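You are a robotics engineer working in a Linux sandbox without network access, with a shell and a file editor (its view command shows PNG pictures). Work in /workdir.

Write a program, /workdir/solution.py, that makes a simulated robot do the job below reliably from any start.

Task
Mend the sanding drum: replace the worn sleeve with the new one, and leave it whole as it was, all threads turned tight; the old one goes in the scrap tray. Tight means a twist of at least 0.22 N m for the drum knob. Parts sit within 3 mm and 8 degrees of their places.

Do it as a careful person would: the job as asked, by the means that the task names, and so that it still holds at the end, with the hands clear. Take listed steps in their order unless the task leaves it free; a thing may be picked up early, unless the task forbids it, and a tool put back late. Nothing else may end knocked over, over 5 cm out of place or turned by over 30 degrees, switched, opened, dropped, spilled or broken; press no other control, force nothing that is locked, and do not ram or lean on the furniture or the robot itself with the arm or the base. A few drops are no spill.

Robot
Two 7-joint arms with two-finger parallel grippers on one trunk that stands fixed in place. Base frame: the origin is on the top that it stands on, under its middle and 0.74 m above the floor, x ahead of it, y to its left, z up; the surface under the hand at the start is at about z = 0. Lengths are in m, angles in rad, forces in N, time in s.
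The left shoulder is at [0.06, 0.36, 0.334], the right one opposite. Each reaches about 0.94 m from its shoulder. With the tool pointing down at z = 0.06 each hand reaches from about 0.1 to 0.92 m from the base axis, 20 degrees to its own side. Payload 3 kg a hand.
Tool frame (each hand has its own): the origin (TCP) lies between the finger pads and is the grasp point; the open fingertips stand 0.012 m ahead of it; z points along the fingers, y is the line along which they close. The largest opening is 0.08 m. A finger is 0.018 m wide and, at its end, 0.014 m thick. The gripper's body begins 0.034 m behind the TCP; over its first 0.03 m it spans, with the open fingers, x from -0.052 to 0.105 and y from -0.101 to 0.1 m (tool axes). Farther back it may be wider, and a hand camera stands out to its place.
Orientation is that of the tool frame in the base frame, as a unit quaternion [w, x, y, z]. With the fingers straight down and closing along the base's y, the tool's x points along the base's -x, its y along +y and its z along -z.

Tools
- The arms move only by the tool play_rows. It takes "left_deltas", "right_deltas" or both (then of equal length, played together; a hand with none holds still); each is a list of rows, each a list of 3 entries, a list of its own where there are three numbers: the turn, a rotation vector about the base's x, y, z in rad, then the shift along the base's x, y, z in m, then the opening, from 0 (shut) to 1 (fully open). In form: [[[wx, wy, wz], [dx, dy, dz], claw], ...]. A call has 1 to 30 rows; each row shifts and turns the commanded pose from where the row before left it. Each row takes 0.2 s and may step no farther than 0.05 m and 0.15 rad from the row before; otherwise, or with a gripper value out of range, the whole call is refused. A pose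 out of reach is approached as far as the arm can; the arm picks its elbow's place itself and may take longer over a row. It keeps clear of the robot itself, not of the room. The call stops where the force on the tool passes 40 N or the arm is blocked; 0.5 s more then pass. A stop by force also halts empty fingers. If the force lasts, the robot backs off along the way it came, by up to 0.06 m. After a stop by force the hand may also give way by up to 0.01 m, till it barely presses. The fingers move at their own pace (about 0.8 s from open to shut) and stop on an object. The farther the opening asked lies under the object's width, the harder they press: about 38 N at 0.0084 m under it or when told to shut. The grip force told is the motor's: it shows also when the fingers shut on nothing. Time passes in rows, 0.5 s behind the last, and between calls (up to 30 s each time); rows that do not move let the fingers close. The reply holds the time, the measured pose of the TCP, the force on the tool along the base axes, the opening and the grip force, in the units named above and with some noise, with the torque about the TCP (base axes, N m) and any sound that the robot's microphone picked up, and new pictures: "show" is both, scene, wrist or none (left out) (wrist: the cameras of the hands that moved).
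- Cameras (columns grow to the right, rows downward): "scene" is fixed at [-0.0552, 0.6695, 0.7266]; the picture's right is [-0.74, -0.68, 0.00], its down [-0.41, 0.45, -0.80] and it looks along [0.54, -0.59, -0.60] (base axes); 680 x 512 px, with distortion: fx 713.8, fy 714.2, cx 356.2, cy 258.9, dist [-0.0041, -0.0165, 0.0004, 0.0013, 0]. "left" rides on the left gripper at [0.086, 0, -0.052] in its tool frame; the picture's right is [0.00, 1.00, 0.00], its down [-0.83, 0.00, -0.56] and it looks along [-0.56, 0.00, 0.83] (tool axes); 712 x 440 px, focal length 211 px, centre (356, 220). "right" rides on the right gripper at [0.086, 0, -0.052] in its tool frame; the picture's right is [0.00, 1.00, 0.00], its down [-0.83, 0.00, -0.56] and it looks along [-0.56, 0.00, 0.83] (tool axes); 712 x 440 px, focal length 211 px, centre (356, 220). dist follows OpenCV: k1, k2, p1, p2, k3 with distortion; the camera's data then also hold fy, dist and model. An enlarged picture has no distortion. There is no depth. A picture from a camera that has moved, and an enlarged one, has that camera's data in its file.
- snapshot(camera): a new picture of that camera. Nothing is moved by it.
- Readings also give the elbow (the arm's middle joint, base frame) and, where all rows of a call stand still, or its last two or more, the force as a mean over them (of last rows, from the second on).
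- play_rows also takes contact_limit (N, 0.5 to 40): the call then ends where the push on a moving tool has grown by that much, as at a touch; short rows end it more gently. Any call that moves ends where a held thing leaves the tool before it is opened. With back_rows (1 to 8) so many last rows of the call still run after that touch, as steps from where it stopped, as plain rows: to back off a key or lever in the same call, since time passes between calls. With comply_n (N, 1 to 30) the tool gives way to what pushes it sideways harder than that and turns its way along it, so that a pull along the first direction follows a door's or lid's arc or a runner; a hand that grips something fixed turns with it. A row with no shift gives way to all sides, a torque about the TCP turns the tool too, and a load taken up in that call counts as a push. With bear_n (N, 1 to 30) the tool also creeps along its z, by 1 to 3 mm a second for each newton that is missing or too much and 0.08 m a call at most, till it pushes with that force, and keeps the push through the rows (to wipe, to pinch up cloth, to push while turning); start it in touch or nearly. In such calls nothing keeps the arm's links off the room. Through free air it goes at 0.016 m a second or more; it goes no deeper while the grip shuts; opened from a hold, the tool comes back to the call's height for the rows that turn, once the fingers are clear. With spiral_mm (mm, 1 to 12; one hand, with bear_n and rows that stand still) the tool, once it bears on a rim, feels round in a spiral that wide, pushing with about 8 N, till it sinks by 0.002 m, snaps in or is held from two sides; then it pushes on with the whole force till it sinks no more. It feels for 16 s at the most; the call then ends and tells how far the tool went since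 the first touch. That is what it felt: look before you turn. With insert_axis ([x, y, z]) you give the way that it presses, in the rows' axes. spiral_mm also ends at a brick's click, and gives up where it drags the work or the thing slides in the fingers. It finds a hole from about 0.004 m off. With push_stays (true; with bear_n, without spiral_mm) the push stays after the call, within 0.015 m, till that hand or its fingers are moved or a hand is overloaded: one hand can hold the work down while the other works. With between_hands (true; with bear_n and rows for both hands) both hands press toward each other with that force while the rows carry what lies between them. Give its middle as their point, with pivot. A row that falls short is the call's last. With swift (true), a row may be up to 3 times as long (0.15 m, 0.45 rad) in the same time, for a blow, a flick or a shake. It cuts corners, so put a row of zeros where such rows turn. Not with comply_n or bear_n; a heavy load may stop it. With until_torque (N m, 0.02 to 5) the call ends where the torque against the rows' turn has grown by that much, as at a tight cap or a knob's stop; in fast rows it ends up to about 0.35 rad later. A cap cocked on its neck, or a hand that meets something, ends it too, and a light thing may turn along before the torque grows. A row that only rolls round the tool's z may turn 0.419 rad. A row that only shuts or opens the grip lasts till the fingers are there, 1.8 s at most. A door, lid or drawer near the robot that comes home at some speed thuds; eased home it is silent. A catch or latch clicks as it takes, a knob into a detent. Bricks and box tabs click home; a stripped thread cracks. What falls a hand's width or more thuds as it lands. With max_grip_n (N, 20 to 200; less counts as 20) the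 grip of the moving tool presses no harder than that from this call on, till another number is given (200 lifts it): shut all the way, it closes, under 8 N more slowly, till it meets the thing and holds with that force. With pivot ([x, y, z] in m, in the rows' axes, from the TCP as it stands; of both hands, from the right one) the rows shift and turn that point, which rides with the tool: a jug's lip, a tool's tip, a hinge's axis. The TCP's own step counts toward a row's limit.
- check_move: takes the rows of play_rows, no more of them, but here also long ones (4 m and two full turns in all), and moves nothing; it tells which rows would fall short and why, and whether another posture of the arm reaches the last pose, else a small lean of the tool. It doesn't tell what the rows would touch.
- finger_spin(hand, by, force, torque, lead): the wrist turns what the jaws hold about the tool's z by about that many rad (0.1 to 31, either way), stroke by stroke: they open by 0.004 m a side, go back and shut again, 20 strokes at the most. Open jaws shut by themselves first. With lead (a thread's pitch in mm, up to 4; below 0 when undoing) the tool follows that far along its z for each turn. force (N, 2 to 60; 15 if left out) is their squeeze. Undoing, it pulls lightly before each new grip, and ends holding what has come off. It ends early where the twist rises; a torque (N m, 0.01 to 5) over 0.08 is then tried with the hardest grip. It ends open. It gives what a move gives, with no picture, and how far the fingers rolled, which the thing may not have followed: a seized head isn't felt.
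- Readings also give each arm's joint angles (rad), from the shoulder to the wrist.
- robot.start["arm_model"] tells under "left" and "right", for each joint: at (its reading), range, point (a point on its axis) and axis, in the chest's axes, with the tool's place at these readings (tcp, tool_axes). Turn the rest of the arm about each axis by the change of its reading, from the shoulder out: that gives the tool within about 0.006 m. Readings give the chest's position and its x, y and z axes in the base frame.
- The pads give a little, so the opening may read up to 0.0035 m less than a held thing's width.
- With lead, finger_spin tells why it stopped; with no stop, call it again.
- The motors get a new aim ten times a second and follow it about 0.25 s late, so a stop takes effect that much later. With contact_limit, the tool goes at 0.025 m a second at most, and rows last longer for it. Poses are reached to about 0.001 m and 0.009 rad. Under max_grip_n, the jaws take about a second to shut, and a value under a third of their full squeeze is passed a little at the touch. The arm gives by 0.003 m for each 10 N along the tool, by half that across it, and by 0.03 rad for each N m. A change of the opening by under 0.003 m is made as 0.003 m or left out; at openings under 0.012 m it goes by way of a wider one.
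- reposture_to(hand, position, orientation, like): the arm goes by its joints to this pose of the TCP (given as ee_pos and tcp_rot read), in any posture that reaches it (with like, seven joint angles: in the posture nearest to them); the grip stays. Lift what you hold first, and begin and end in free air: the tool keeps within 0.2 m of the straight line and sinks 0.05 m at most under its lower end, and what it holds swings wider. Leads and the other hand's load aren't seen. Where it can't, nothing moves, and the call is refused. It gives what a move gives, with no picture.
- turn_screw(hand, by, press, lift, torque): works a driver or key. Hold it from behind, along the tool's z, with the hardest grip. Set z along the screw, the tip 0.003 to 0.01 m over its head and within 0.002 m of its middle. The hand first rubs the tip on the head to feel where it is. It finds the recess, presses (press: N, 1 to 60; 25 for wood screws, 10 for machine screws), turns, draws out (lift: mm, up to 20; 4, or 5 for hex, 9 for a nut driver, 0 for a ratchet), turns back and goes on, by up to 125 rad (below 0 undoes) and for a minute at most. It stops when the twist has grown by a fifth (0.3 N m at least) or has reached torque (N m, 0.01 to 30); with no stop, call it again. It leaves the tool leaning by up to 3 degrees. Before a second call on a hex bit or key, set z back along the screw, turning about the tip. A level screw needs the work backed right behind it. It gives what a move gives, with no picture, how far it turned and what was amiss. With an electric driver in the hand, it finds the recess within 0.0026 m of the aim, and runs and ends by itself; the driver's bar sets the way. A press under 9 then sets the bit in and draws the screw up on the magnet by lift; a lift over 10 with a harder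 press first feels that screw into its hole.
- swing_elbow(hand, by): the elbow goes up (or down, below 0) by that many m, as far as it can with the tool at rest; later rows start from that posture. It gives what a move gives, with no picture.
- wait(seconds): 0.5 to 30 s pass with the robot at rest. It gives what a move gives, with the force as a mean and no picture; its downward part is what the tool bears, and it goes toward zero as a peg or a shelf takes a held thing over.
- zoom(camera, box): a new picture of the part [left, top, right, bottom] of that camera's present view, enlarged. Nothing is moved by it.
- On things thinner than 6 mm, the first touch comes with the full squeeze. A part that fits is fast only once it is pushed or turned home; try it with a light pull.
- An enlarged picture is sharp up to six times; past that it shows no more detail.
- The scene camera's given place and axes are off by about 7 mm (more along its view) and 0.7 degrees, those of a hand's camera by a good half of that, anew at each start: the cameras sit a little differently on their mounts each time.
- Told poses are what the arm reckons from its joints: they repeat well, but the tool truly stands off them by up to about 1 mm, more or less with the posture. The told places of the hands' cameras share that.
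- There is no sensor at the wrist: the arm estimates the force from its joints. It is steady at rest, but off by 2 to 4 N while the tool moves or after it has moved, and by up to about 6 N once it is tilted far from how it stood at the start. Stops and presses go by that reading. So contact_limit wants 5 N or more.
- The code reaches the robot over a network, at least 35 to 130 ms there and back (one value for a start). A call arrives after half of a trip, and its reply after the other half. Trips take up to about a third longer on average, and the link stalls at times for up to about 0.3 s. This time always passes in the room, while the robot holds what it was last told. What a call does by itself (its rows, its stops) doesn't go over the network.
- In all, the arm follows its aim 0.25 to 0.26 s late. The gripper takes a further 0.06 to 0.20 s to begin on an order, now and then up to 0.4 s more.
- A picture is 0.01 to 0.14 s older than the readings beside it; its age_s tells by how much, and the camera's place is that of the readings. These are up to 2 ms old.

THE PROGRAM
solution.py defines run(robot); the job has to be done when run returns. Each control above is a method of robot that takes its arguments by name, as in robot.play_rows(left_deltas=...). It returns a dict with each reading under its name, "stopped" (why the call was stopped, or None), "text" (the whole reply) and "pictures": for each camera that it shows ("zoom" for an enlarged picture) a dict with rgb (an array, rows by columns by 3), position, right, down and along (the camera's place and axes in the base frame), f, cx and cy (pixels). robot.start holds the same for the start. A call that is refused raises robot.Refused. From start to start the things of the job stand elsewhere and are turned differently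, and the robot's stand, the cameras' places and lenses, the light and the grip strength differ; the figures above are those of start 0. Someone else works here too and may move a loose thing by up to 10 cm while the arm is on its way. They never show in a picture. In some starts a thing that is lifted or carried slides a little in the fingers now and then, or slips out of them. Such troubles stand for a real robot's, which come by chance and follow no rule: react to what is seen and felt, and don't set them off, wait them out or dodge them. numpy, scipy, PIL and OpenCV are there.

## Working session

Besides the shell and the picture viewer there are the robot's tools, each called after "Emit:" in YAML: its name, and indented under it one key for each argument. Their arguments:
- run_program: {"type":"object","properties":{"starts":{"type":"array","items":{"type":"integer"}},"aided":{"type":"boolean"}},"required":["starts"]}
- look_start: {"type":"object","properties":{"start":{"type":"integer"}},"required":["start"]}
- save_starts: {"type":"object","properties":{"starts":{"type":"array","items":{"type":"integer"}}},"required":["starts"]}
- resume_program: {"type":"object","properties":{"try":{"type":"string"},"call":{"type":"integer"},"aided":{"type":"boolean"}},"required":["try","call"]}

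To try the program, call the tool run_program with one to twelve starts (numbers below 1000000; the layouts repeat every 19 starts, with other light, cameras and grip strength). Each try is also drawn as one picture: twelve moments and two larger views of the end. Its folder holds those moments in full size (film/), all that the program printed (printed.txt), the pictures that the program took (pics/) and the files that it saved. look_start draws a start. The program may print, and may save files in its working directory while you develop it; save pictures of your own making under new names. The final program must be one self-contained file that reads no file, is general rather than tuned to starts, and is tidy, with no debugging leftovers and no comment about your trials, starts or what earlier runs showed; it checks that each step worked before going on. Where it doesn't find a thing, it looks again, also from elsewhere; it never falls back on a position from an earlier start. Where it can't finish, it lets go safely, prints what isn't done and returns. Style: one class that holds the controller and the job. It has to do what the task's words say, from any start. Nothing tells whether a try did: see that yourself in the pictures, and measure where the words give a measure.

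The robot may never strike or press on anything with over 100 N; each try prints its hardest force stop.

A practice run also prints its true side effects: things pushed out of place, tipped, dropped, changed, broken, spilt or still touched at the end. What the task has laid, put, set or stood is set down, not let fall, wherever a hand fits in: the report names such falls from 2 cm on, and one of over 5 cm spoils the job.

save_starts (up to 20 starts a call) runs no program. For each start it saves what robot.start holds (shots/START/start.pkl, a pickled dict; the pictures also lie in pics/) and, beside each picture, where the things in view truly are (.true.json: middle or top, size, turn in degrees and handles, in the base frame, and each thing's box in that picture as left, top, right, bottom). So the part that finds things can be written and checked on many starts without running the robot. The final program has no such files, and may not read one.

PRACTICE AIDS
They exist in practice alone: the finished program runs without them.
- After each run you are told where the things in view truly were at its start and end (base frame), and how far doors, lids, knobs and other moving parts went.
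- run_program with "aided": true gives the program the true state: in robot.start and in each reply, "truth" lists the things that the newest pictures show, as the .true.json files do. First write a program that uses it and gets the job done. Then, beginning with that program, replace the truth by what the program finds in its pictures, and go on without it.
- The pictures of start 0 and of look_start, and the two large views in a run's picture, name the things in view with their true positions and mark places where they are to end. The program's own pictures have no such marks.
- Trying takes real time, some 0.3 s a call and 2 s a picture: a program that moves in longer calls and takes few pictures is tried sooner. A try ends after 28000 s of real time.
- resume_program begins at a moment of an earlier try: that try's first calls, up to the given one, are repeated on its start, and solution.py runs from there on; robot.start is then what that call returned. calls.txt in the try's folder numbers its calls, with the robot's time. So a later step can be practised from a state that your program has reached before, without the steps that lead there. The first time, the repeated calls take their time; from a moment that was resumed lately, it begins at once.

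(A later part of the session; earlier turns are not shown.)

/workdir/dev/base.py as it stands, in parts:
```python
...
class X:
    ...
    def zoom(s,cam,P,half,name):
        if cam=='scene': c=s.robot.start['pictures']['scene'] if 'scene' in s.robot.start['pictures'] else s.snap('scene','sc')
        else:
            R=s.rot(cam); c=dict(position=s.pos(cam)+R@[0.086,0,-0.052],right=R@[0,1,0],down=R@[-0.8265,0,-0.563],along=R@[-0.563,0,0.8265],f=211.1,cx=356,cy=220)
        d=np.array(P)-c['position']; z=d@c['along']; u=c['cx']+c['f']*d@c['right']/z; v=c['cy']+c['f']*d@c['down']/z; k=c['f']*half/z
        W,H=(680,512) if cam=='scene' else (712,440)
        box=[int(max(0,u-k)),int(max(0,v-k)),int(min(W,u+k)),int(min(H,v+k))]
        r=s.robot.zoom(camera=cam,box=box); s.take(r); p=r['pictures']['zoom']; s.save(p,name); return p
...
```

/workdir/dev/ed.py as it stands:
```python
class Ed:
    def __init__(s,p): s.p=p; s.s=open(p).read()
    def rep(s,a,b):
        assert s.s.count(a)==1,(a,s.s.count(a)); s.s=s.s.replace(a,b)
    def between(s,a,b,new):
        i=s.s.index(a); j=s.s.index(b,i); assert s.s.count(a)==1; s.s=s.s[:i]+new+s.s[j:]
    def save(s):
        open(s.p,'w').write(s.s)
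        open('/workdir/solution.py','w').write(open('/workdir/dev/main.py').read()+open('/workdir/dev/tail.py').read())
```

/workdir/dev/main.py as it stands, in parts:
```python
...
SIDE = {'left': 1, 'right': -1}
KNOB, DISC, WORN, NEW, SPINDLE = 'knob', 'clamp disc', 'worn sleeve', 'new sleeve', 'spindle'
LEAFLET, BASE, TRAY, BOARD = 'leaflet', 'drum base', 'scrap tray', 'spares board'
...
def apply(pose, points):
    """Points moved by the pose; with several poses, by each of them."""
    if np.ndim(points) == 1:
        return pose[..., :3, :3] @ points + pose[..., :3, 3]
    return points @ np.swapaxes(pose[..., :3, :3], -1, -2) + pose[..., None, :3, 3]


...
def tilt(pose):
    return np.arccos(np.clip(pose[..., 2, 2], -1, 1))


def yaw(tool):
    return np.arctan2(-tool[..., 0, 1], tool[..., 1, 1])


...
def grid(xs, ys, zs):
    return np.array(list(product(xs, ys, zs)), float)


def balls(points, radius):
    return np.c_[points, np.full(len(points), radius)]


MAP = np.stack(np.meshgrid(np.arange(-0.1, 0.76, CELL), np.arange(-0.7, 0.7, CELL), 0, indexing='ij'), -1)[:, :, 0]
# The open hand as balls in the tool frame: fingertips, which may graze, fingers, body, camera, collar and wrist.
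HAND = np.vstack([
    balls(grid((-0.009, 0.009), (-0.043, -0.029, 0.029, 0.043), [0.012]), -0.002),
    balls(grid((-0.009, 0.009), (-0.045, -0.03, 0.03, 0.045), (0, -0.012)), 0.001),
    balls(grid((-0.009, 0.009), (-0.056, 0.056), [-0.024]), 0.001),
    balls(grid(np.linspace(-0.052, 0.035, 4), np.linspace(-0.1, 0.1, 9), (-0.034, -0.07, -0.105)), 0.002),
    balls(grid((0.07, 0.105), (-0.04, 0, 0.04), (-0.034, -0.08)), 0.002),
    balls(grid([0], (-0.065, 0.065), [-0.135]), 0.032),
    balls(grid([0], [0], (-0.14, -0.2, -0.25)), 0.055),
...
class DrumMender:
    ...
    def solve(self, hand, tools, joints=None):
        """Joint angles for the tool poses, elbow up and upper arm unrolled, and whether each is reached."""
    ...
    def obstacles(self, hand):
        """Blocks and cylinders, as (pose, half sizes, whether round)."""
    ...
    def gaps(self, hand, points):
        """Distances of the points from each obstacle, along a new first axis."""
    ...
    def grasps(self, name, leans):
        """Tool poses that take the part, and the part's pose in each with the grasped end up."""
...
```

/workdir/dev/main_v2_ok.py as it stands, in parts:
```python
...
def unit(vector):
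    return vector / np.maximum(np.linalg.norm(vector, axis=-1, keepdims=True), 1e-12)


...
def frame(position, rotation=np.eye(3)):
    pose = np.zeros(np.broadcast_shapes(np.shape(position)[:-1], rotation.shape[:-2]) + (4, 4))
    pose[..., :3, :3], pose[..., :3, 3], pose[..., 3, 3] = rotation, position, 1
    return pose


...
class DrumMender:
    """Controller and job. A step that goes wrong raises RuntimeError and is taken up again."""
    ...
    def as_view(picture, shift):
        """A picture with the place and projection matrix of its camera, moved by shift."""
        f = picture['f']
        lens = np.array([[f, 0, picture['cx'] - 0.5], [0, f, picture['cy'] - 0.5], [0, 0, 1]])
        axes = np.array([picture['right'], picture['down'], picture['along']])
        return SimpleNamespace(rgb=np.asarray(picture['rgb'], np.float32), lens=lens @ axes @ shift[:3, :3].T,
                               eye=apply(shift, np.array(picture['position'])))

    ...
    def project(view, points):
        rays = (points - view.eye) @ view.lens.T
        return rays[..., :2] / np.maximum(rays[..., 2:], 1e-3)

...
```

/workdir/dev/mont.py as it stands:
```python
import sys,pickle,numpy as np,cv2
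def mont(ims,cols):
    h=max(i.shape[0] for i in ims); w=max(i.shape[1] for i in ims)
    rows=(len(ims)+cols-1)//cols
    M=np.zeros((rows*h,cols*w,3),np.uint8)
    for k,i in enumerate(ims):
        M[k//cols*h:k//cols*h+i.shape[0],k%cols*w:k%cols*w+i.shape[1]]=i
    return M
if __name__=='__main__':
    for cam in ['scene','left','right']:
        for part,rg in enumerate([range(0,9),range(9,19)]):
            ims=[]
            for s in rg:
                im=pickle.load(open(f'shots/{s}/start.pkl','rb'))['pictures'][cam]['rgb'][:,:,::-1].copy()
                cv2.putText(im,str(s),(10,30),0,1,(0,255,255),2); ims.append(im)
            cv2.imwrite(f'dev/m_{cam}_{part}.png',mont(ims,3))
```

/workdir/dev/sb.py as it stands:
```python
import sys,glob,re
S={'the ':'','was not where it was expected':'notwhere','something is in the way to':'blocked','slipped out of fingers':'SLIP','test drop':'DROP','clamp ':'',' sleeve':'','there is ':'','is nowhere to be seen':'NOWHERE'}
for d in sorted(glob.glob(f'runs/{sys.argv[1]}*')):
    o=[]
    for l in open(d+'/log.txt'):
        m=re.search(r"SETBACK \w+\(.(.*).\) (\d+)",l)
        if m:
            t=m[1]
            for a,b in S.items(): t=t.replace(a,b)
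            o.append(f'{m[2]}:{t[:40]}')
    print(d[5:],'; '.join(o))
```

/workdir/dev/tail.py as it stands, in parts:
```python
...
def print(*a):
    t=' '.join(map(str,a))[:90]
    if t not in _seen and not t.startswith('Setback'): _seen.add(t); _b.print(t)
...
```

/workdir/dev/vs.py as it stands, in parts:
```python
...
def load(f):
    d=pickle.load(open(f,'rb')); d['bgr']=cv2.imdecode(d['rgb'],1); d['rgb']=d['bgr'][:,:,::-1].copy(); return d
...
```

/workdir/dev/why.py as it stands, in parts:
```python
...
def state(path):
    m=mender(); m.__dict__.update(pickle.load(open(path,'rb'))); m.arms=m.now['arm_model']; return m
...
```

```bash
cd /workdir && python3 dev/sb.py 045 | cut -c1-420; grep -n "STEP\|SETBACK\|TAKE\|LOWER\|lowered\|sight.*disc\|thud\|map" runs/045_start3203/log.txt | cut -c1-200 | sed -n 20,80p
```

```text
045_start3185 0:new notwhere; 1:new SLIP; 2:something is in way to disc; 3:disc notwhere
045_start3200 0:knob notwhere
045_start3201 0:disc SLIP
045_start3202 
045_start3203 0:disc SLIP; 1:no way to take disc; 2:no way to take disc; 3:no way to take disc; 4:no way to take disc; 5:no way to take disc; 6:no way to take disc; 7:no way to take disc; 8:no way to take disc; 9:no way to take disc; 10:no way to take disc; 11:no way to take disc; 12:no way to take disc; 13:no way to take disc; 14:no way to take disc; 15:no way to take disc
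045_start3204 0:disc SLIP; 1:disc has swung in fingers; 2:disc SLIP
045_start3205 0:new notwhere
045_start3206 
045_start3207 
045_start3208 
045_start3209 
045_start3210 0:new SLIP; 1:knob notwhere
199:398 LOWER clamp disc table [ 0.2103 -0.0767  0.0343] hold [-0.1 -0.1  9.2] [-0.01 -0.   -1.  ]
201:400 lowered short 0.3
204:403 sight 34 clamp disc  1 0.87  ([0.2097, -0.0763, 0.0043], 1.0) d [-0.7  0.1 -0. ] 
205:403 STEP bring ('worn sleeve', 'scrap tray') real 248
206:403 TAKE worn sleeve left [ 0.369 -0.077  0.121] lean 0.4 yaw 2.97
226:430 map [('scrap tray', [0.296, -0.312], 80)] missed []
232:434 LOWER worn sleeve scrap tray [ 0.2963 -0.3117  0.0716] hold [12.2 -0.2 28.1] [-0.39  0.   -0.92]
234:437 lowered short 0.1
238:439 STEP bring ('new sleeve', 'drum') real 275
239:439 TAKE new sleeve right [0.354 0.123 0.027] lean 0.7 yaw 1.97
273:490 LOWER new sleeve table [ 0.45   -0.3167  0.068 ] hold [20.6  1.  28. ] [-0.72 -0.   -0.69]
275:493 lowered short -0.8
279:496 TAKE new sleeve left [ 0.451 -0.316  0.069] lean 0.0 yaw 2.87
318:545 LOWER new sleeve drum [ 0.3691 -0.0761  0.1963] hold [ 0.3 -0.  31.7] [-0.  0. -1.]
320:552 lowered short -0.2
324:554 STEP bring ('clamp disc', 'drum') real 348
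325:554 TAKE clamp disc left [ 0.21  -0.076  0.013] lean 0.0 yaw -0.39
330:562 sight 48 clamp disc  1 0.87  ([0.2093, -0.0758, 0.0052], 0.7) d [-0.4  0.6  0.9] 
334:567 sight 49 clamp disc  1 0.85  ([0.2095, -0.0762, 0.0044], 1.1) d [ 0.2 -0.4 -0.7] 
339:575   c repost l  [0.4177, -0.1039, 0.2366] w 0.0 F [-0.2, 0.6, 0.7] q [0.9, 0.22, 0.01, 2.04, -0.01, 0.89, 0.54] ['heard: thud', 'stopped (left hand): the held thing left the tool; the commanded 
341:578 SETBACK RuntimeError('the clamp disc slipped out of the fingers') 0
343:579 map [('drum base', [0.368, -0.076], 119), ('scrap tray', [0.296, -0.32], 80), ('spares board', [0.3, 0.244], 70)] missed []
344:579 sight 50 clamp disc  11 0.87  ([0.438, -0.1126, 0.0192], 1.8) d [-5.9 -1.5 11.2] 
345:579 sight 51 clamp disc  11 0.00 FAIL ([0.2613, -0.155, 0.008], 0.0) d [0. 0. 0.] 
346:579 sight 52 clamp disc  11 0.67  ([0.704, 0.435, 0.0032], 36.5) d [-19.4   6.8  -4.8] 
349:592 sight 53 clamp disc  1 0.87  ([0.4375, -0.1135, 0.0198], 1.1) d [-0.5 -0.8  0.5] 
352:600 map [('drum base', [0.368, -0.076], 119)] missed ['scrap tray', 'spares board']
353:600 sight 54 clamp disc  11 0.89  ([0.4384, -0.1125, 0.0179], 2.5) d [-5.3  0.4  9.9] 
354:600 sight 55 clamp disc  11 0.52 FAIL ([0.2922, -0.0596, 0.0256], 89.2) d [12.6  9.  17.6] 
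355:600 sight 56 clamp disc  11 0.66  ([0.7082, 0.4394, -0.0009], 38.1) d [-14.5  -4.3  -8.9] 
358:616 sight 57 clamp disc  1 0.87  ([0.4377, -0.1134, 0.0199], 0.6) d [-0.7 -0.9  2. ] 
359:616 SETBACK RuntimeError('there is no way to take the clamp disc') 1
362:624 map [('drum base', [0.368, -0.076], 119)] missed ['scrap tray', 'spares board']
363:624 sight 58 clamp disc  11 0.89  ([0.4382, -0.1127, 0.0188], 2.0) d [-5.5  0.1 10.8] 
364:624 sight 59 clamp disc  11 0.46 FAIL ([0.2911, -0.0578, 0.0255], 88.4) d [10.9 13.7 17.5] 
365:624 sight 60 clamp disc  11 0.65  ([0.552, -0.7067, 0.005], 27.9) d [-10.8   2.3  -3. ] 
368:638 sight 61 clamp disc  1 0.88  ([0.4372, -0.113, 0.0189], 0.3) d [-1.1 -0.3  0.1] 
369:638 SETBACK RuntimeError('there is no way to take the clamp disc') 2
373:647 map [('drum base', [0.368, -0.076], 119)] missed ['scrap tray', 'spares board']
374:647 sight 62 clamp disc  11 0.88  ([0.4384, -0.1127, 0.0185], 2.2) d [-4.9  0.2 10.5] 
375:647 sight 63 clamp disc  11 0.52 FAIL ([0.2931, -0.0612, 0.0271], 91.0) d [14.4 11.  19.1] 
376:647 sight 64 clamp disc  11 0.60  ([0.6948, 0.404, 0.0222], 39.1) d [-27.6 -40.3  14.2] 
379:662 sight 65 clamp disc  1 0.90  ([0.4374, -0.1134, 0.0194], 2.0) d [-1.1 -0.7  0.9] 
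380:662 SETBACK RuntimeError('there is no way to take the clamp disc') 3
383:668 map [('drum base', [0.368, -0.076], 119)] missed ['scrap tray', 'spares board']
384:668 sight 66 clamp disc  11 0.89  ([0.4383, -0.113, 0.0185], 2.4) d [-5.6  0.9 10.5] 
385:668 sight 67 clamp disc  11 0.46 FAIL ([0.3014, -0.0743, 0.0245], 91.4) d [22.9 -2.5 16.5] 
386:668 sight 68 clamp disc  11 0.36 FAIL ([0.5263, -0.6787, 0.0239], 56.9) d [-36.8  30.4  15.9] 
389:679 sight 69 clamp disc  1 0.88  ([0.4377, -0.1128, 0.02], 1.0) d [-0.6  0.1  1.6] 
390:679 SETBACK RuntimeError('there is no way to take the clamp disc') 4
393:682 map [('drum base', [0.368, -0.076], 119), ('scrap tray', [0.3, -0.3], 80)] missed ['spares board']
394:682 sight 70 clamp disc  11 0.82  ([0.4377, -0.1129, 0.0196], 1.1) d [-2.   1.7 11.6] 
395:682 sight 71 clamp disc  11 0.39 FAIL ([0.1132, -0.3227, 0.0429], 100.1) d [-1.6 21.3 34.9] 
396:682 sight 72 clamp disc  11 0.49 FAIL ([0.7149, -0.3891, -0.0035], 39.8) d [ -8.   -0.  -11.5] 
399:694 sight 73 clamp disc  1 0.89  ([0.4376, -0.1134, 0.0181], 1.5) d [-0.2 -0.5 -1.5] 
400:694 SETBACK RuntimeError('there is no way to take the clamp disc') 5
403:701 map [('drum base', [0.368, -0.076], 119), ('spares board', [0.3, 0.244], 70)] missed ['scrap tray']
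404:701 sight 74 clamp disc  11 0.89  ([0.4377, -0.1125, 0.0189], 1.8) d [-4.8 -2.7 10.9] 
405:701 sight 75 clamp disc  11 0.25 FAIL ([0.297, 0.6768, 0.0041], 18.9) d [ 1.4 -6.1 -3.9] 
406:701 sight 76 clamp disc  11 0.63  ([0.6832, 0.461, 0.0239], 63.9) d [-38.8 -33.4  15.9] 
409:714 sight 77 clamp disc  1 0.90  ([0.4374, -0.1131, 0.0193], 2.2) d [-0.2 -0.6  0.4] 
```

```bash
cd /workdir && cat dev/why.py; cat dev/tg2.py; python3 dev/why.py runs/045_start3203/state1.pkl; cp runs/045_start3203/s053.jpg /tmp/a.jpg; ls runs/045_start3203/pics | tail -5
```

```text
import sys; sys.path.insert(0,'dev'); from tf import *
def state(path):
    m=mender(); m.__dict__.update(pickle.load(open(path,'rb'))); m.arms=m.now['arm_model']; return m
if __name__=='__main__':
    m=state(sys.argv[1]); h=m.hand; goal=m.failed[h][-1]; m.failed[h]=[]
    print(h,'start',m.tool()[:3,3].round(3),round(float(yaw(m.tool())),2),round(float(np.pi-tilt(m.tool())),2),'goal',goal[:3,3].round(3),round(float(yaw(goal)),2),round(float(np.pi-tilt(goal)),2),m.solve(h,goal[None])[0].round(2), m.now[h+'_joint angles'])
    orig=m.rate
    def rate(hand,tools,seeds=None,laden=False,margin=0.1):
        c,j=orig(hand,tools,seeds,laden,margin); print(tools[[0,-1],2,3].round(2),c[::2].round(0).astype(int).tolist())
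        m.last=tools,j,c; return c,j
    m.rate=rate
    try: m.route(goal)
    except RuntimeError as e: print(e)
    tools,j,c=m.last; i=c.argmax(); print(i,tools[i,:3,3].round(3),yaw(tools[i]).round(2),j[i].round(2))
    g=m.gaps(h,apply(tools[i],HAND[:,:3]))-HAND[:,3]; k=g.min(1).argmin(); print('gap',g.min().round(3),'obst',k,m.obstacles(h)[k][0][:3,3].round(2),m.obstacles(h)[k][1],'ball',HAND[g[k].argmin()])
import sys,os; os.environ['OMP_NUM_THREADS']='1'; os.environ['OPENBLAS_NUM_THREADS']='1'; sys.path.insert(0,'dev'); from tp import *
from mont import mont
from multiprocessing import Pool
kinds=[(KNOB,0),(KNOB,1.25),(KNOB,np.pi),(KNOB,1.57),(DISC,0),(NEW,np.pi/2)]
def job(a):
    s,i=a; rng=np.random.default_rng(1000*s+i); m=setup(s)
    for n in (KNOB,NEW): del m.parts[n]
    name,lie=kinds[i%6]
    if name!=KNOB: del m.parts[DISC]
    if name==NEW: del m.parts[WORN]
    R=turn(Z*rng.uniform(0,6.3))@turn(Y*lie); r=rng.uniform(0.03,0.24); p=m.fixtures[BASE][:3,3]+r*turn(Z*rng.uniform(0,6.3))[0]
    for n,h in ((BASE,0.012),(BOARD,0.009),(TRAY,0.004)):
        if n in m.fixtures and np.all(np.abs(apply(np.linalg.inv(m.fixtures[n]),p)[:2])<np.array(FIXTURES[n][:2])/2): p[2]=h
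    P=frame(p+Z*(m.foot(name,R)+0.0005),R)
    if m.gaps('left',np.vstack([apply(P,m.rims(name)),P[None,:3,3]])).min()<0 or p[0]<0.0: return None
    m.parts[name]=P; t0=time.time(); plan=m.plan_carry(name,DRUM)
    if plan is None: return s,i,P,'grasp'
    h,g=plan; m.hand=h; T=frame([0.3,0,0.27],DOWN)[None]; q=m.solve(h,T)[0][0]
    m.now[h+'_ee_pos']=[0.3,0,0.27]; m.now[h+'_tcp_rot']=[0,0,1,0]; m.now[h+'_joint angles']=q
    try: m.route(raised(g,HOVER))
    except RuntimeError: return s,i,P,'route'
    return s,i,P,''
if __name__=='__main__':
    S=[int(x) for x in sys.argv[1].split(',')]; N=int(sys.argv[2])
    with Pool(os.cpu_count()) as p: res=[r for r in p.map(job,[(s,i) for s in S for i in range(N)],chunksize=2) if r]
    pickle.dump(res,open('/tmp/tg2.pkl','wb')); ims=[]
    for s in S:
        m=setup(s); im=np.full((420,640,3),255,np.uint8); px=lambda p:(int(320-p[1]*600),int(420-p[0]*600))
        for n,P in m.fixtures.items():
            l,w,h=FIXTURES[n]; cv2.polylines(im,[np.array([px(p) for p in apply(P,np.array([[l,w,0],[l,-w,0],[-l,-w,0],[-l,w,0]])/2)])],True,(0,0,0),1)
        for h in SIDE: cv2.circle(im,px(m.shoulder(h)),55,(0,0,0))
        cv2.circle(im,px([0,0]),40,(0,0,0)); cv2.circle(im,px(m.fixtures[BASE][:3,3]),13,(0,0,0))
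        for s_,i,P,why in res:
            if s_==s: u=px(P[:3,3]); cv2.putText(im,'KkUhDL'[i%6],(u[0]-4,u[1]+4),0,0.4,{'':(0,170,0),'grasp':(0,0,255),'route':(255,0,0)}[why],1+int(bool(why)))
        ims.append(im)
    import collections; print(len(res),sorted(collections.Counter(('KkUhDL'[i%6],w) for _,i,_,w in res).items())); cv2.imwrite('/tmp/m.png',mont(ims,2))
477_zoom.png
478_zoom.json
478_zoom.png
481_zoom.json
481_zoom.pngTraceback (most recent call last):
  File "/workdir/dev/why.py", line 5, in <module>
    m=state(sys.argv[1]); h=m.hand; goal=m.failed[h][-1]; m.failed[h]=[]
                                         ~~~~~~~~~~~^^^^
IndexError: list index out of range
```

View /workdir/runs/045_start3203/film.png

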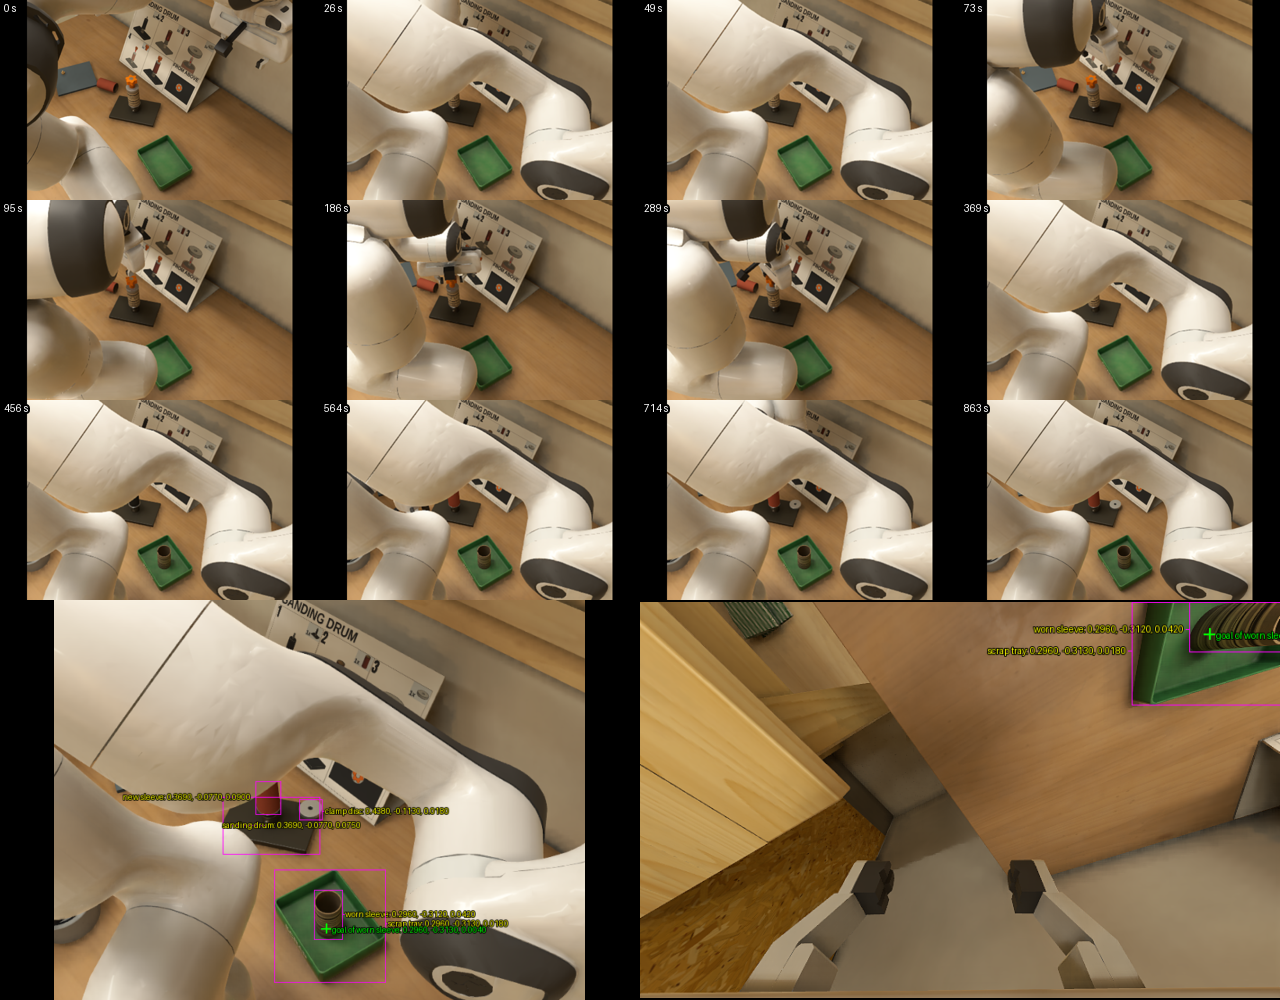

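```bash
cd /workdir && cat dev/tp.py | head -30; cat > /tmp/w.py <<'EOF'
import sys; sys.path.insert(0,'dev'); from why import *
m=state('runs/045_start3203/state1.pkl'); print({k:v[:3,3].round(3) for k,v in {**m.parts,**m.fixtures}.items()}, np.degrees(yaw(m.fixtures[LEAFLET])))
m.setbacks=0
tools,holds=m.grasps(DISC,np.arange(-1,1.01,0.1)); print(len(tools))
for h in SIDE:
    m.hand=h
    j,ok=m.solve(h,tools); low,high=np.transpose(m.arms[h]['range'])
    slack=np.min([*(j-low).T,*(high-j).T,j[:,3]-0.35],axis=0)
    g=m.gaps(h,apply(tools,HAND[:,:3]))-HAND[:,3]; gm=g.min(2); gm[5]=1
    best=np.argsort(-gm.min(0))[:6]
    for i in best: print(h,round(float(yaw(tools[i])),2),round(float(np.pi-tilt(tools[i])),2),'gap',gm[:,i].min().round(4),'obst',gm[:,i].argmin(),HAND[g[gm[:,i].argmin(),i].argmin()],ok[i],slack[i].round(2),j[i].round(1))
for k,o in enumerate(m.obstacles('left')): print(k,o[0][:3,3].round(3),np.round(o[1],3))
EOF
python3 /tmp/w.py
```

```text
import sys; sys.path.insert(0,'dev'); from tf import *; from lay import layout
def setup(s):
    m=mender(); T=layout(s); T2=layout(s+1007 if s<13 else s+988)
    for k in T2: T.setdefault(k,T2[k])
    for n,tn in {BASE:'sanding drum',TRAY:'scrap tray',BOARD:'spares board',LEAFLET:'leaflet'}.items():
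        if tn not in T: continue
        t=T[tn]; y=np.radians(t['yaw']); c=np.array(t['centre'])*[1,1,0]
        if n==LEAFLET: c=c+turn(Z*y)@[0,-0.077,0]; y+=np.pi
        m.fixtures[n]=frame(c,turn(Z*y))
    for n in (KNOB,DISC,WORN,SPINDLE): m.parts[n]=raised(m.fixtures[BASE],PARTS[n].seat)
    m.now['left_ee_pos']=[0.25,0.64,0.26]; m.now['right_ee_pos']=[0.25,-0.64,0.26]
    t=T['new sleeve']; m.parts[NEW]=frame(t['centre'],turn(Z*np.radians(t['yaw']))@turn(X*np.radians(t['tilt'])))
    return m
def desc(m,name,goal):
    t0=time.time()
    try: h,g=m.plan_carry(name,goal)
    except RuntimeError as e: return 'NONE'
    P=m.parts[name]; hold=np.linalg.inv(g)@P
    if name!=KNOB and hold[2,3]<0: hold=hold@frame(0*Z,DOWN)
    del m.parts[name]; w=m.placement(h,name,hold,goal); m.parts[name]=P; T=w.pose@np.linalg.inv(hold)
    return f"{h[0]} {np.pi-tilt(g):.1f}>{np.pi-tilt(T):.1f} {w.place[:5]} lie{tilt(w.pose):.1f} c{w.cost:.0f} {time.time()-t0:.0f}s"+(f" {w.pose[:2,3].round(2)}" if w.place==TABLE else '')
if __name__=='__main__':
  for s in range(19):
    m=setup(s); o=f'{s:2d} '+''.join(m.plan_spin(w)[0][0] for w in (-1,1))
    del m.parts[KNOB]; o+=' | '+desc(m,DISC,TABLE); del m.parts[DISC]
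    o+=' | '+(desc(m,WORN,TRAY) if TRAY in m.fixtures else ''); del m.parts[WORN]; o+=' | '+desc(m,NEW,DRUM); print(o,flush=True)
{'spindle': array([ 0.369, -0.077,  0.1  ]), 'knob': array([0.271, 0.075, 0.019]), 'worn sleeve': array([ 0.296, -0.312,  0.043]), 'new sleeve': array([ 0.369, -0.077,  0.09 ]), 'clamp disc': array([ 0.438, -0.113,  0.02 ]), 'leaflet': array([ 0.524, -0.012,  0.   ]), 'drum base': array([ 0.368, -0.076,  0.   ]), 'scrap tray': array([ 0.296, -0.32 ,  0.   ]), 'spares board': array([0.3  , 0.244, 0.   ])} 89.99999999999999
504
left -0.26 0.3 gap -0.0005 obst 19 [ 0.105  0.    -0.034  0.002] True 0.98 [0.9 0.7 0.  1.8 0.2 0.9 0.4]
left -0.26 0.2 gap -0.0008 obst 19 [ 0.105  0.    -0.08   0.002] True 1.02 [0.9 0.7 0.  1.8 0.2 0.8 0.5]
left 2.36 0.0 gap -0.0018 obst 6 [ 0.105 -0.04  -0.034  0.002] True 0.62 [ 0.9  0.7  0.   2.   0.   0.5 -3. ]
left -0.26 0.1 gap -0.0029 obst 19 [ 0.07   0.    -0.034  0.002] True 1.05 [0.9 0.7 0.  1.9 0.1 0.6 0.5]
left 2.62 0.1 gap -0.0035 obst 19 [-0.052  0.    -0.07   0.002] True 0.94 [ 0.9  0.6  0.   2.  -0.1  0.4 -2.7]
left -3.14 0.0 gap -0.004 obst 6 [ 0.105  0.04  -0.034  0.002] True 1.06 [ 0.9  0.7  0.   2.   0.   0.5 -2.2]
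right -0.26 0.3 gap -0.0005 obst 19 [ 0.105  0.    -0.034  0.002] True 0.67 [0.5 0.4 0.  2.4 0.4 0.6 0.4]
right -0.26 0.2 gap -0.0008 obst 19 [ 0.105  0.    -0.08   0.002] True 0.61 [0.6 0.4 0.  2.4 0.3 0.5 0.5]
right 2.36 0.0 gap -0.0018 obst 6 [ 0.105 -0.04  -0.034  0.002] True 0.51 [ 0.6  0.4  0.   2.5 -0.   0.2 -1.8]
right -0.26 0.1 gap -0.0029 obst 19 [ 0.07   0.    -0.034  0.002] True 0.56 [0.6 0.4 0.  2.5 0.2 0.3 0.6]
right 2.62 0.1 gap -0.0035 obst 19 [-0.052  0.    -0.07   0.002] True 0.51 [ 0.5  0.4  0.   2.5 -0.5  0.2 -1.6]
right -3.14 0.0 gap -0.004 obst 6 [ 0.105  0.04  -0.034  0.002] True 0.51 [ 0.6  0.4  0.   2.5 -0.   0.2 -2.6]
0 [0.06 0.36 0.  ] [0.112 0.112 0.42 ]
1 [ 0.06 -0.36  0.  ] [0.112 0.112 0.42 ]
2 [0. 0. 0.] [0.07 0.07 0.11]
3 [0. 0. 0.] [0.045 0.045 1.   ]
4 [ 0.06 -0.36  0.5 ] [0.155 0.155 0.24 ]
5 [ 0.667 -0.012  0.083] [0.225 0.1   0.153]
6 [1.704 0.    0.   ] [1 2 2]
7 [ 0.368 -0.076  0.   ] [0.085 0.055 0.012]
8 [ 0.283 -0.394  0.   ] [0.004 0.06  0.035]
9 [ 0.355 -0.33   0.   ] [0.075 0.004 0.035]
10 [ 0.309 -0.246  0.   ] [0.004 0.06  0.035]
11 [ 0.237 -0.31   0.   ] [0.075 0.004 0.035]
12 [0.3   0.244 0.   ] [0.08  0.08  0.009]
13 [ 0.369 -0.077  0.137] [0.004 0.004 0.012]
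14 [ 0.369 -0.077  0.088] [0.019 0.019 0.037]
15 [0.271 0.075 0.03 ] [0.02  0.02  0.007]
16 [0.271 0.075 0.012] [0.009 0.009 0.012]
17 [ 0.296 -0.312  0.043] [0.021 0.021 0.038]
18 [ 0.369 -0.077  0.09 ] [0.021 0.021 0.038]
19 [ 0.438 -0.113  0.02 ] [0.022 0.022 0.004]
```

```bash
cd /workdir && ls runs/044_start3172/film runs/045_start3203/film | head -30; python3 - <<'EOF'
import cv2,glob,numpy as np
f=sorted(glob.glob('runs/044_start3172/film/*'))
a=cv2.imread(f[0]); b=cv2.imread(f[2]); c=cv2.imread(f[10]); d=cv2.imread(sorted(glob.glob('runs/045_start3203/film/*'))[0])
print(a.shape)
cr=lambda im,x,y:cv2.resize(im[y:y+200,x:x+200],(400,400),interpolation=cv2.INTER_CUBIC)
cv2.imwrite('/tmp/m.png',np.hstack([cr(a,250,30),cr(b,260,70),cr(c,110,170),cr(d,470,0)]))
EOF
```

```text
runs/044_start3172/film:
00_0s.png
01_28s.png
02_46s.png
03_68s.png
04_92s.png
05_110s.png
06_275s.png
07_325s.png
08_401s.png
09_499s.png
10_583s.png
11_822s.png

runs/045_start3203/film:
00_0s.png
01_26s.png
02_49s.png
03_73s.png
04_95s.png
05_186s.png
06_289s.png
07_369s.png
08_456s.png
09_564s.png
10_714s.png
11_863s.png
(400, 640, 3)
```

View /tmp/m.png

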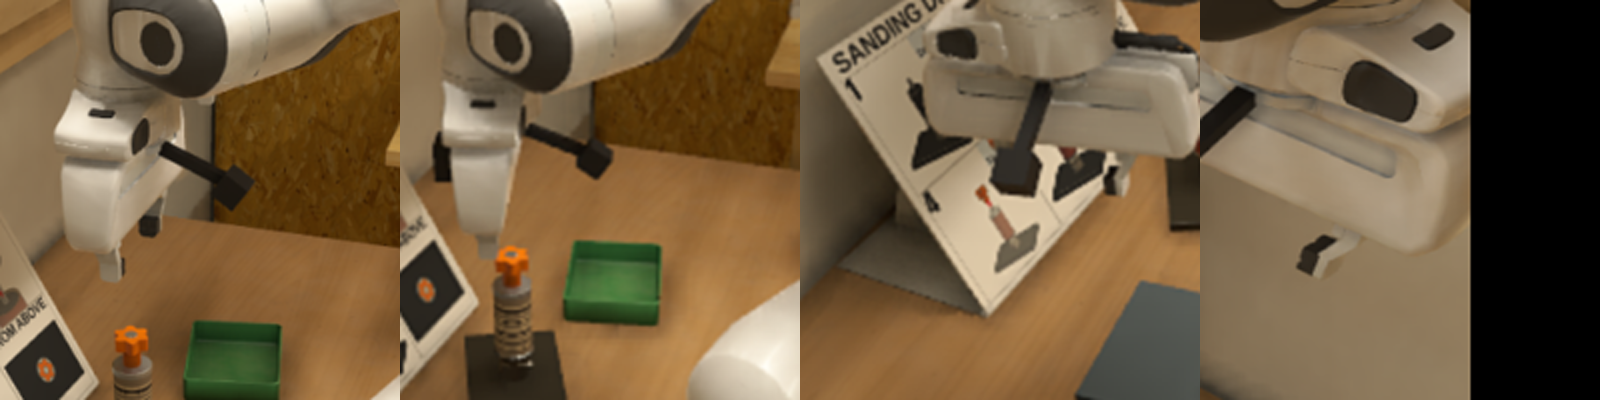

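```bash
cd /workdir && cat > dev/exp_hand.py <<'EOF'
import numpy as np, pickle
from scipy.spatial.transform import Rotation
def run(robot):
    p=robot.start['pictures']['scene']; eye=np.array(p['position']); out=[]
    robot.play_rows(left_deltas=[[[0,0,0],[0,0,0],0.058/0.08]]*2)
    robot.reposture_to(hand='right',position=[0.3,-0.5,0.35],orientation=[0,0,1,0])
    P=np.array([0.42,0.16,0.30]); mid=P+[0,0,0.06]
    a=(mid-eye)/np.linalg.norm(mid-eye); r=np.cross(a,[0,0,1]); r/=np.linalg.norm(r); d=np.cross(a,r)
    for name,x,z in (('y+',r,d),('y-',-r,d),('x+',a,d),('x-',-a,d)):
        R=np.c_[x,np.cross(z,x),z]
        try: rep=robot.reposture_to(hand='left',position=P.tolist(),orientation=np.roll(Rotation.from_matrix(R).as_quat(),1).tolist())
        except robot.Refused as e: print(name,e); continue
        c=P-0.06*z-eye; u=p['cx']+p['f']*(c@p['right'])/(c@p['along']); v=p['cy']+p['f']*(c@p['down'])/(c@p['along'])
        pic=robot.zoom(camera='scene',box=[int(max(0,u-130)),int(max(0,v-110)),int(min(680,u+130)),int(min(512,v+110))])['pictures']['zoom']
        out.append((name,dict(pic),rep['left_ee_pos'],rep['left_tcp_rot']))
    pickle.dump(out,open('hand.pkl','wb'))
EOF
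cp dev/exp_hand.py solution.py
```

```text
(no output)
```

Emit:
run_program:
  starts: [0]
  aided: true

```text
start 0: the program ran to its end; ended at 9 s after 10 calls; force stops 1, the hardest at 40 N; side effects: none; picture: runs/046_start0/film.png
truly, at the start (base frame, m): sanding drum middle [0.337, 0.106, 0.075], turned -105.0 degrees; new sleeve middle [0.43, 0.374, 0.047], turned -113.0 degrees; clamp disc middle [0.337, 0.106, 0.132], turned -105.0 degrees; drum knob middle [0.337, 0.106, 0.154], turned -105.0 degrees; worn sleeve middle [0.337, 0.106, 0.09], turned -105.0 degrees; scrap tray top [0.329, -0.14, 0.004], turned 90.0 degrees; spares board middle [0.343, 0.373, 0.012], turned -116.0 degrees; leaflet middle [0.571, -0.002, 0.133], turned -98.0 degrees; scrap tray middle [0.329, -0.14, 0.018], turned -90.0 degrees
truly, at the end (base frame, m): sanding drum middle [0.337, 0.106, 0.075], turned -105.0 degrees; new sleeve middle [0.43, 0.374, 0.047], turned -113.0 degrees; clamp disc middle [0.337, 0.106, 0.132], turned -105.0 degrees; drum knob middle [0.337, 0.106, 0.154], turned -105.0 degrees; worn sleeve middle [0.337, 0.106, 0.09], turned -105.0 degrees; scrap tray top [0.329, -0.14, 0.004], turned 90.0 degrees; spares board middle [0.343, 0.373, 0.012], turned -116.0 degrees; leaflet middle [0.571, -0.002, 0.133], turned -98.0 degrees
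```

```bash
cd /workdir && cp dev/main_v2_ok.py solution.py && cat > dev/oh.py <<'EOF'
import sys,pickle; sys.path.insert(0,'dev'); from main import *
out=pickle.load(open(sys.argv[1],'rb')); ims=[]
for name,pic,pos,rot in out:
    T=frame(pos,Rotation.from_quat(np.roll(rot,-1)).as_matrix()); v=DrumMender.as_view(pic,np.eye(4))
    print(name,np.round(pos,3),(T[:3,:3].T@unit(T[:3,3]-v.eye)).round(2))
    ax=X if name[0]=='y' else Y; S=2200
    a,z=np.meshgrid(np.arange(-0.13,0.13,1/S),np.arange(-0.2,0.03,1/S))
    uv=DrumMender.project(v,apply(T,(a[...,None]*ax+z[...,None]*Z).reshape(-1,3))).reshape(*a.shape,2).astype(np.float32)
    im=cv2.remap(np.asarray(pic['rgb'])[...,::-1].copy(),uv[...,0],uv[...,1],cv2.INTER_LINEAR)
    for g in np.arange(-0.12,0.121,0.02): im[::4,int((g+0.13)*S)]=(0,255,0) if abs(g)>1e-6 else (0,0,255)
    for g in np.arange(-0.18,0.021,0.02): im[int((g+0.2)*S),::4]=(0,255,0) if abs(g)>1e-6 else (0,0,255)
    cv2.putText(im,name,(5,20),0,0.7,(0,255,255),2); ims.append(im)
while len(ims)<4: ims.append(0*ims[0])
cv2.imwrite('/tmp/m.png',np.vstack([np.hstack(ims[:2]),np.hstack(ims[2:])]))
EOF
python3 dev/oh.py runs/046_start0/hand.pkl; cat runs/046_start0/calls.txt | cut -c1-200
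```

```text
y+ [0.464 0.345 0.327] [-0.68 -0.57  0.47]
y- [0.464 0.342 0.326] [-0.71 -0.53  0.47]
x+ [0.462 0.343 0.327] [-0.74 -0.49  0.46]
x- [0.461 0.341 0.326] [-0.74 -0.49  0.46]
1 1.2 s play_rows
2 3.3 s reposture_to
3 5.0 s reposture_to
4 5.1 s zoom
5 6.3 s reposture_to
6 6.4 s zoom
7 7.6 s reposture_to
8 7.7 s zoom
9 8.7 s reposture_to
10 8.8 s zoom
```

View /tmp/m.png

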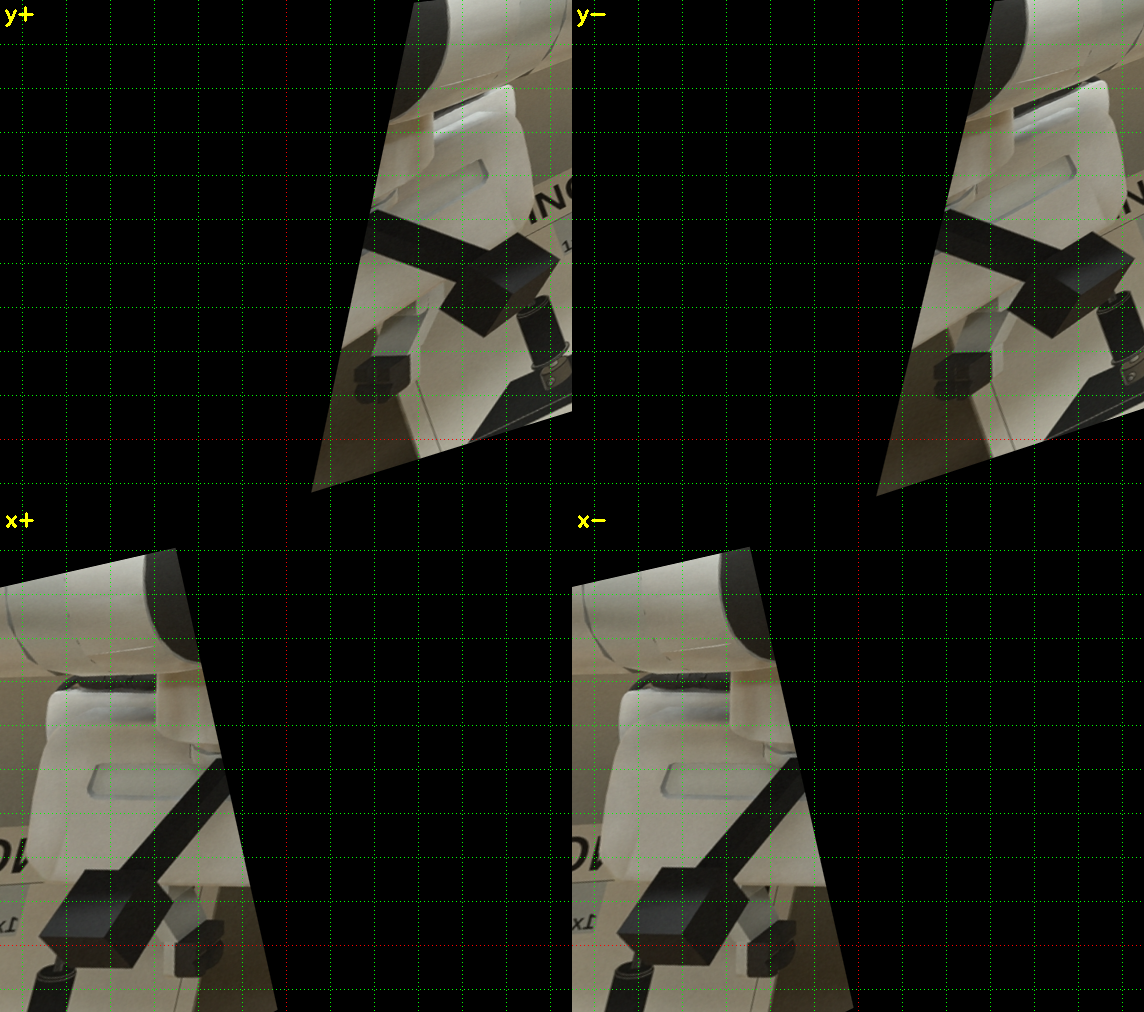

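```bash
cd /workdir && python3 - <<'EOF'
s=open('dev/exp_hand.py').read()
s=s.replace("    P=np.array([0.42,0.16,0.30])","    robot.play_rows(left_deltas=[[[0,0,0],[-0.007,0,-0.007],0.725]]*10)\n    robot.play_rows(left_deltas=[[[0,0,0],[-0.002,-0.02,0],0.725]]*10)\n    P=np.array([0.37,0.18,0.26])")
s=s.replace("        c=P-0.06","        print(name,rep['stopped'])\n        c=P-0.06")
open('dev/exp_hand.py','w').write(s)
EOF
cp dev/exp_hand.py solution.py
```

```text
(no output)
```

Emit:
run_program:
  starts: [0]
  aided: true

```text
start 0: the program ran to its end; ended at 22 s after 12 calls; force stops 1, the hardest at 40 N; side effects: none; picture: runs/047_start0/film.png
truly, at the start (base frame, m): sanding drum middle [0.337, 0.106, 0.075], turned -105.0 degrees; new sleeve middle [0.43, 0.374, 0.047], turned -113.0 degrees; clamp disc middle [0.337, 0.106, 0.132], turned -105.0 degrees; drum knob middle [0.337, 0.106, 0.154], turned -105.0 degrees; worn sleeve middle [0.337, 0.106, 0.09], turned -105.0 degrees; scrap tray top [0.329, -0.14, 0.004], turned 90.0 degrees; spares board middle [0.343, 0.373, 0.012], turned -116.0 degrees; leaflet middle [0.571, -0.002, 0.133], turned -98.0 degrees; scrap tray middle [0.329, -0.14, 0.018], turned -90.0 degrees
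truly, at the end (base frame, m): sanding drum middle [0.337, 0.106, 0.075], turned -105.0 degrees; new sleeve middle [0.43, 0.374, 0.047], turned -113.0 degrees; clamp disc middle [0.337, 0.106, 0.132], turned -105.0 degrees; drum knob middle [0.337, 0.106, 0.154], turned -105.0 degrees; worn sleeve middle [0.337, 0.106, 0.09], turned -105.0 degrees; scrap tray top [0.329, -0.14, 0.004], turned 90.0 degrees; leaflet middle [0.571, -0.002, 0.133], turned -98.0 degrees; spares board middle [0.343, 0.373, 0.012], turned -116.0 degrees; scrap tray middle [0.329, -0.14, 0.018], turned -90.0 degrees
y+ None
y- None
x+ stopped (left hand): the force on the tool passed its limit at 40 N (the readings are from after the stop); the commanded pose is now the measured one
x- None
```

```bash
cd /workdir && cp dev/main_v2_ok.py solution.py && python3 dev/oh.py runs/047_start0/hand.pkl
```

```text
y+ [0.37 0.18 0.26] [ 0.   -1.    0.06]
y- [0.37 0.18 0.26] [0.   1.   0.06]
x+ [0.367 0.192 0.349] [0.41 0.91 0.12]
x- [0.37 0.18 0.26] [-1.   -0.    0.07]
```

View /tmp/m.png

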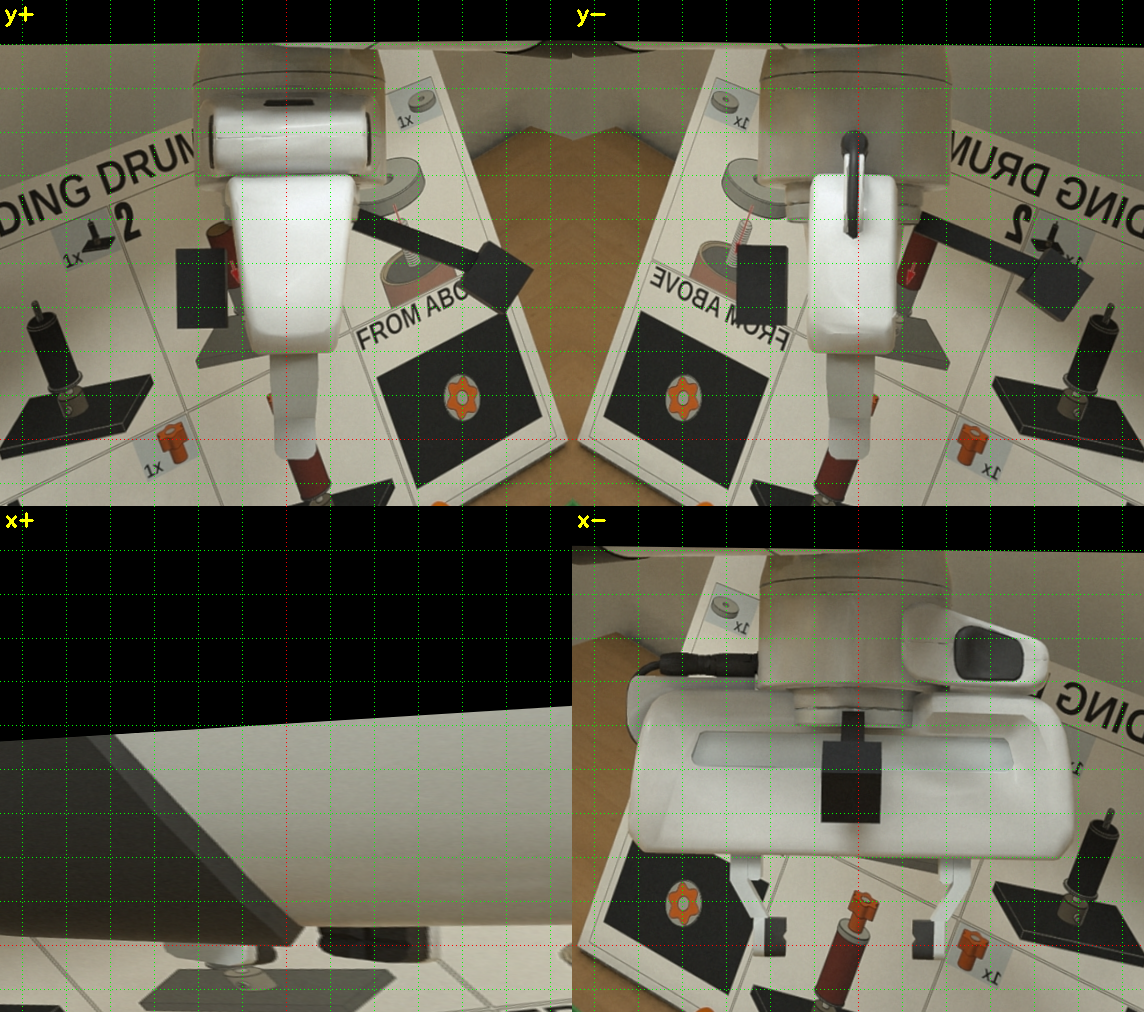

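```bash
cd /workdir && nproc && (time python3 dev/tg2.py 0,4,7,11,12,18 120) 2>&1 | grep -v "^$\|user\|sys"; cp /tmp/m.png /tmp/m_old.png; cat > /tmp/e.py <<'EOF'
import sys; sys.path.insert(0,'dev')
from ed import Ed
e=Ed('dev/main.py')
e.rep("""    balls(grid(np.linspace(-0.052, 0.035, 4), np.linspace(-0.1, 0.1, 9), (-0.034, -0.07, -0.105)), 0.002),
    balls(grid((0.07, 0.105), (-0.04, 0, 0.04), (-0.034, -0.08)), 0.002),
""","""    balls(grid((-0.02, 0, 0.02), np.linspace(-0.1, 0.1, 9), [-0.035]), 0.003),
    balls(grid((-0.026, 0.026), np.linspace(-0.1, 0.1, 9), (-0.07, -0.105)), 0.004),
    balls(grid([-0.052], (-0.025, 0, 0.025), (-0.047, -0.083)), 0.003),
    balls([(0.09, 0, -0.069), (0.05, 0, -0.089)], 0.024),
""")
e.rep("fingertips, which may graze, fingers, body, camera, collar and wrist.","fingertips, which may graze, fingers, body, fittings and wrist.")
e.save()
EOF
python3 /tmp/e.py;  python3 dev/tg2.py 0,4,7,11,12,18 120
```

```text
2
496 [(('D', ''), 63), (('D', 'grasp'), 10), (('K', ''), 87), (('K', 'grasp'), 8), (('L', ''), 61), (('L', 'grasp'), 6), (('U', ''), 77), (('U', 'grasp'), 10), (('h', ''), 65), (('h', 'grasp'), 17), (('k', ''), 73), (('k', 'grasp'), 19)]
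real	4m27.763s
Still running in the background as job /tmp/bash_jobs.1000/b20efd4dbadc (pid 11222).
```

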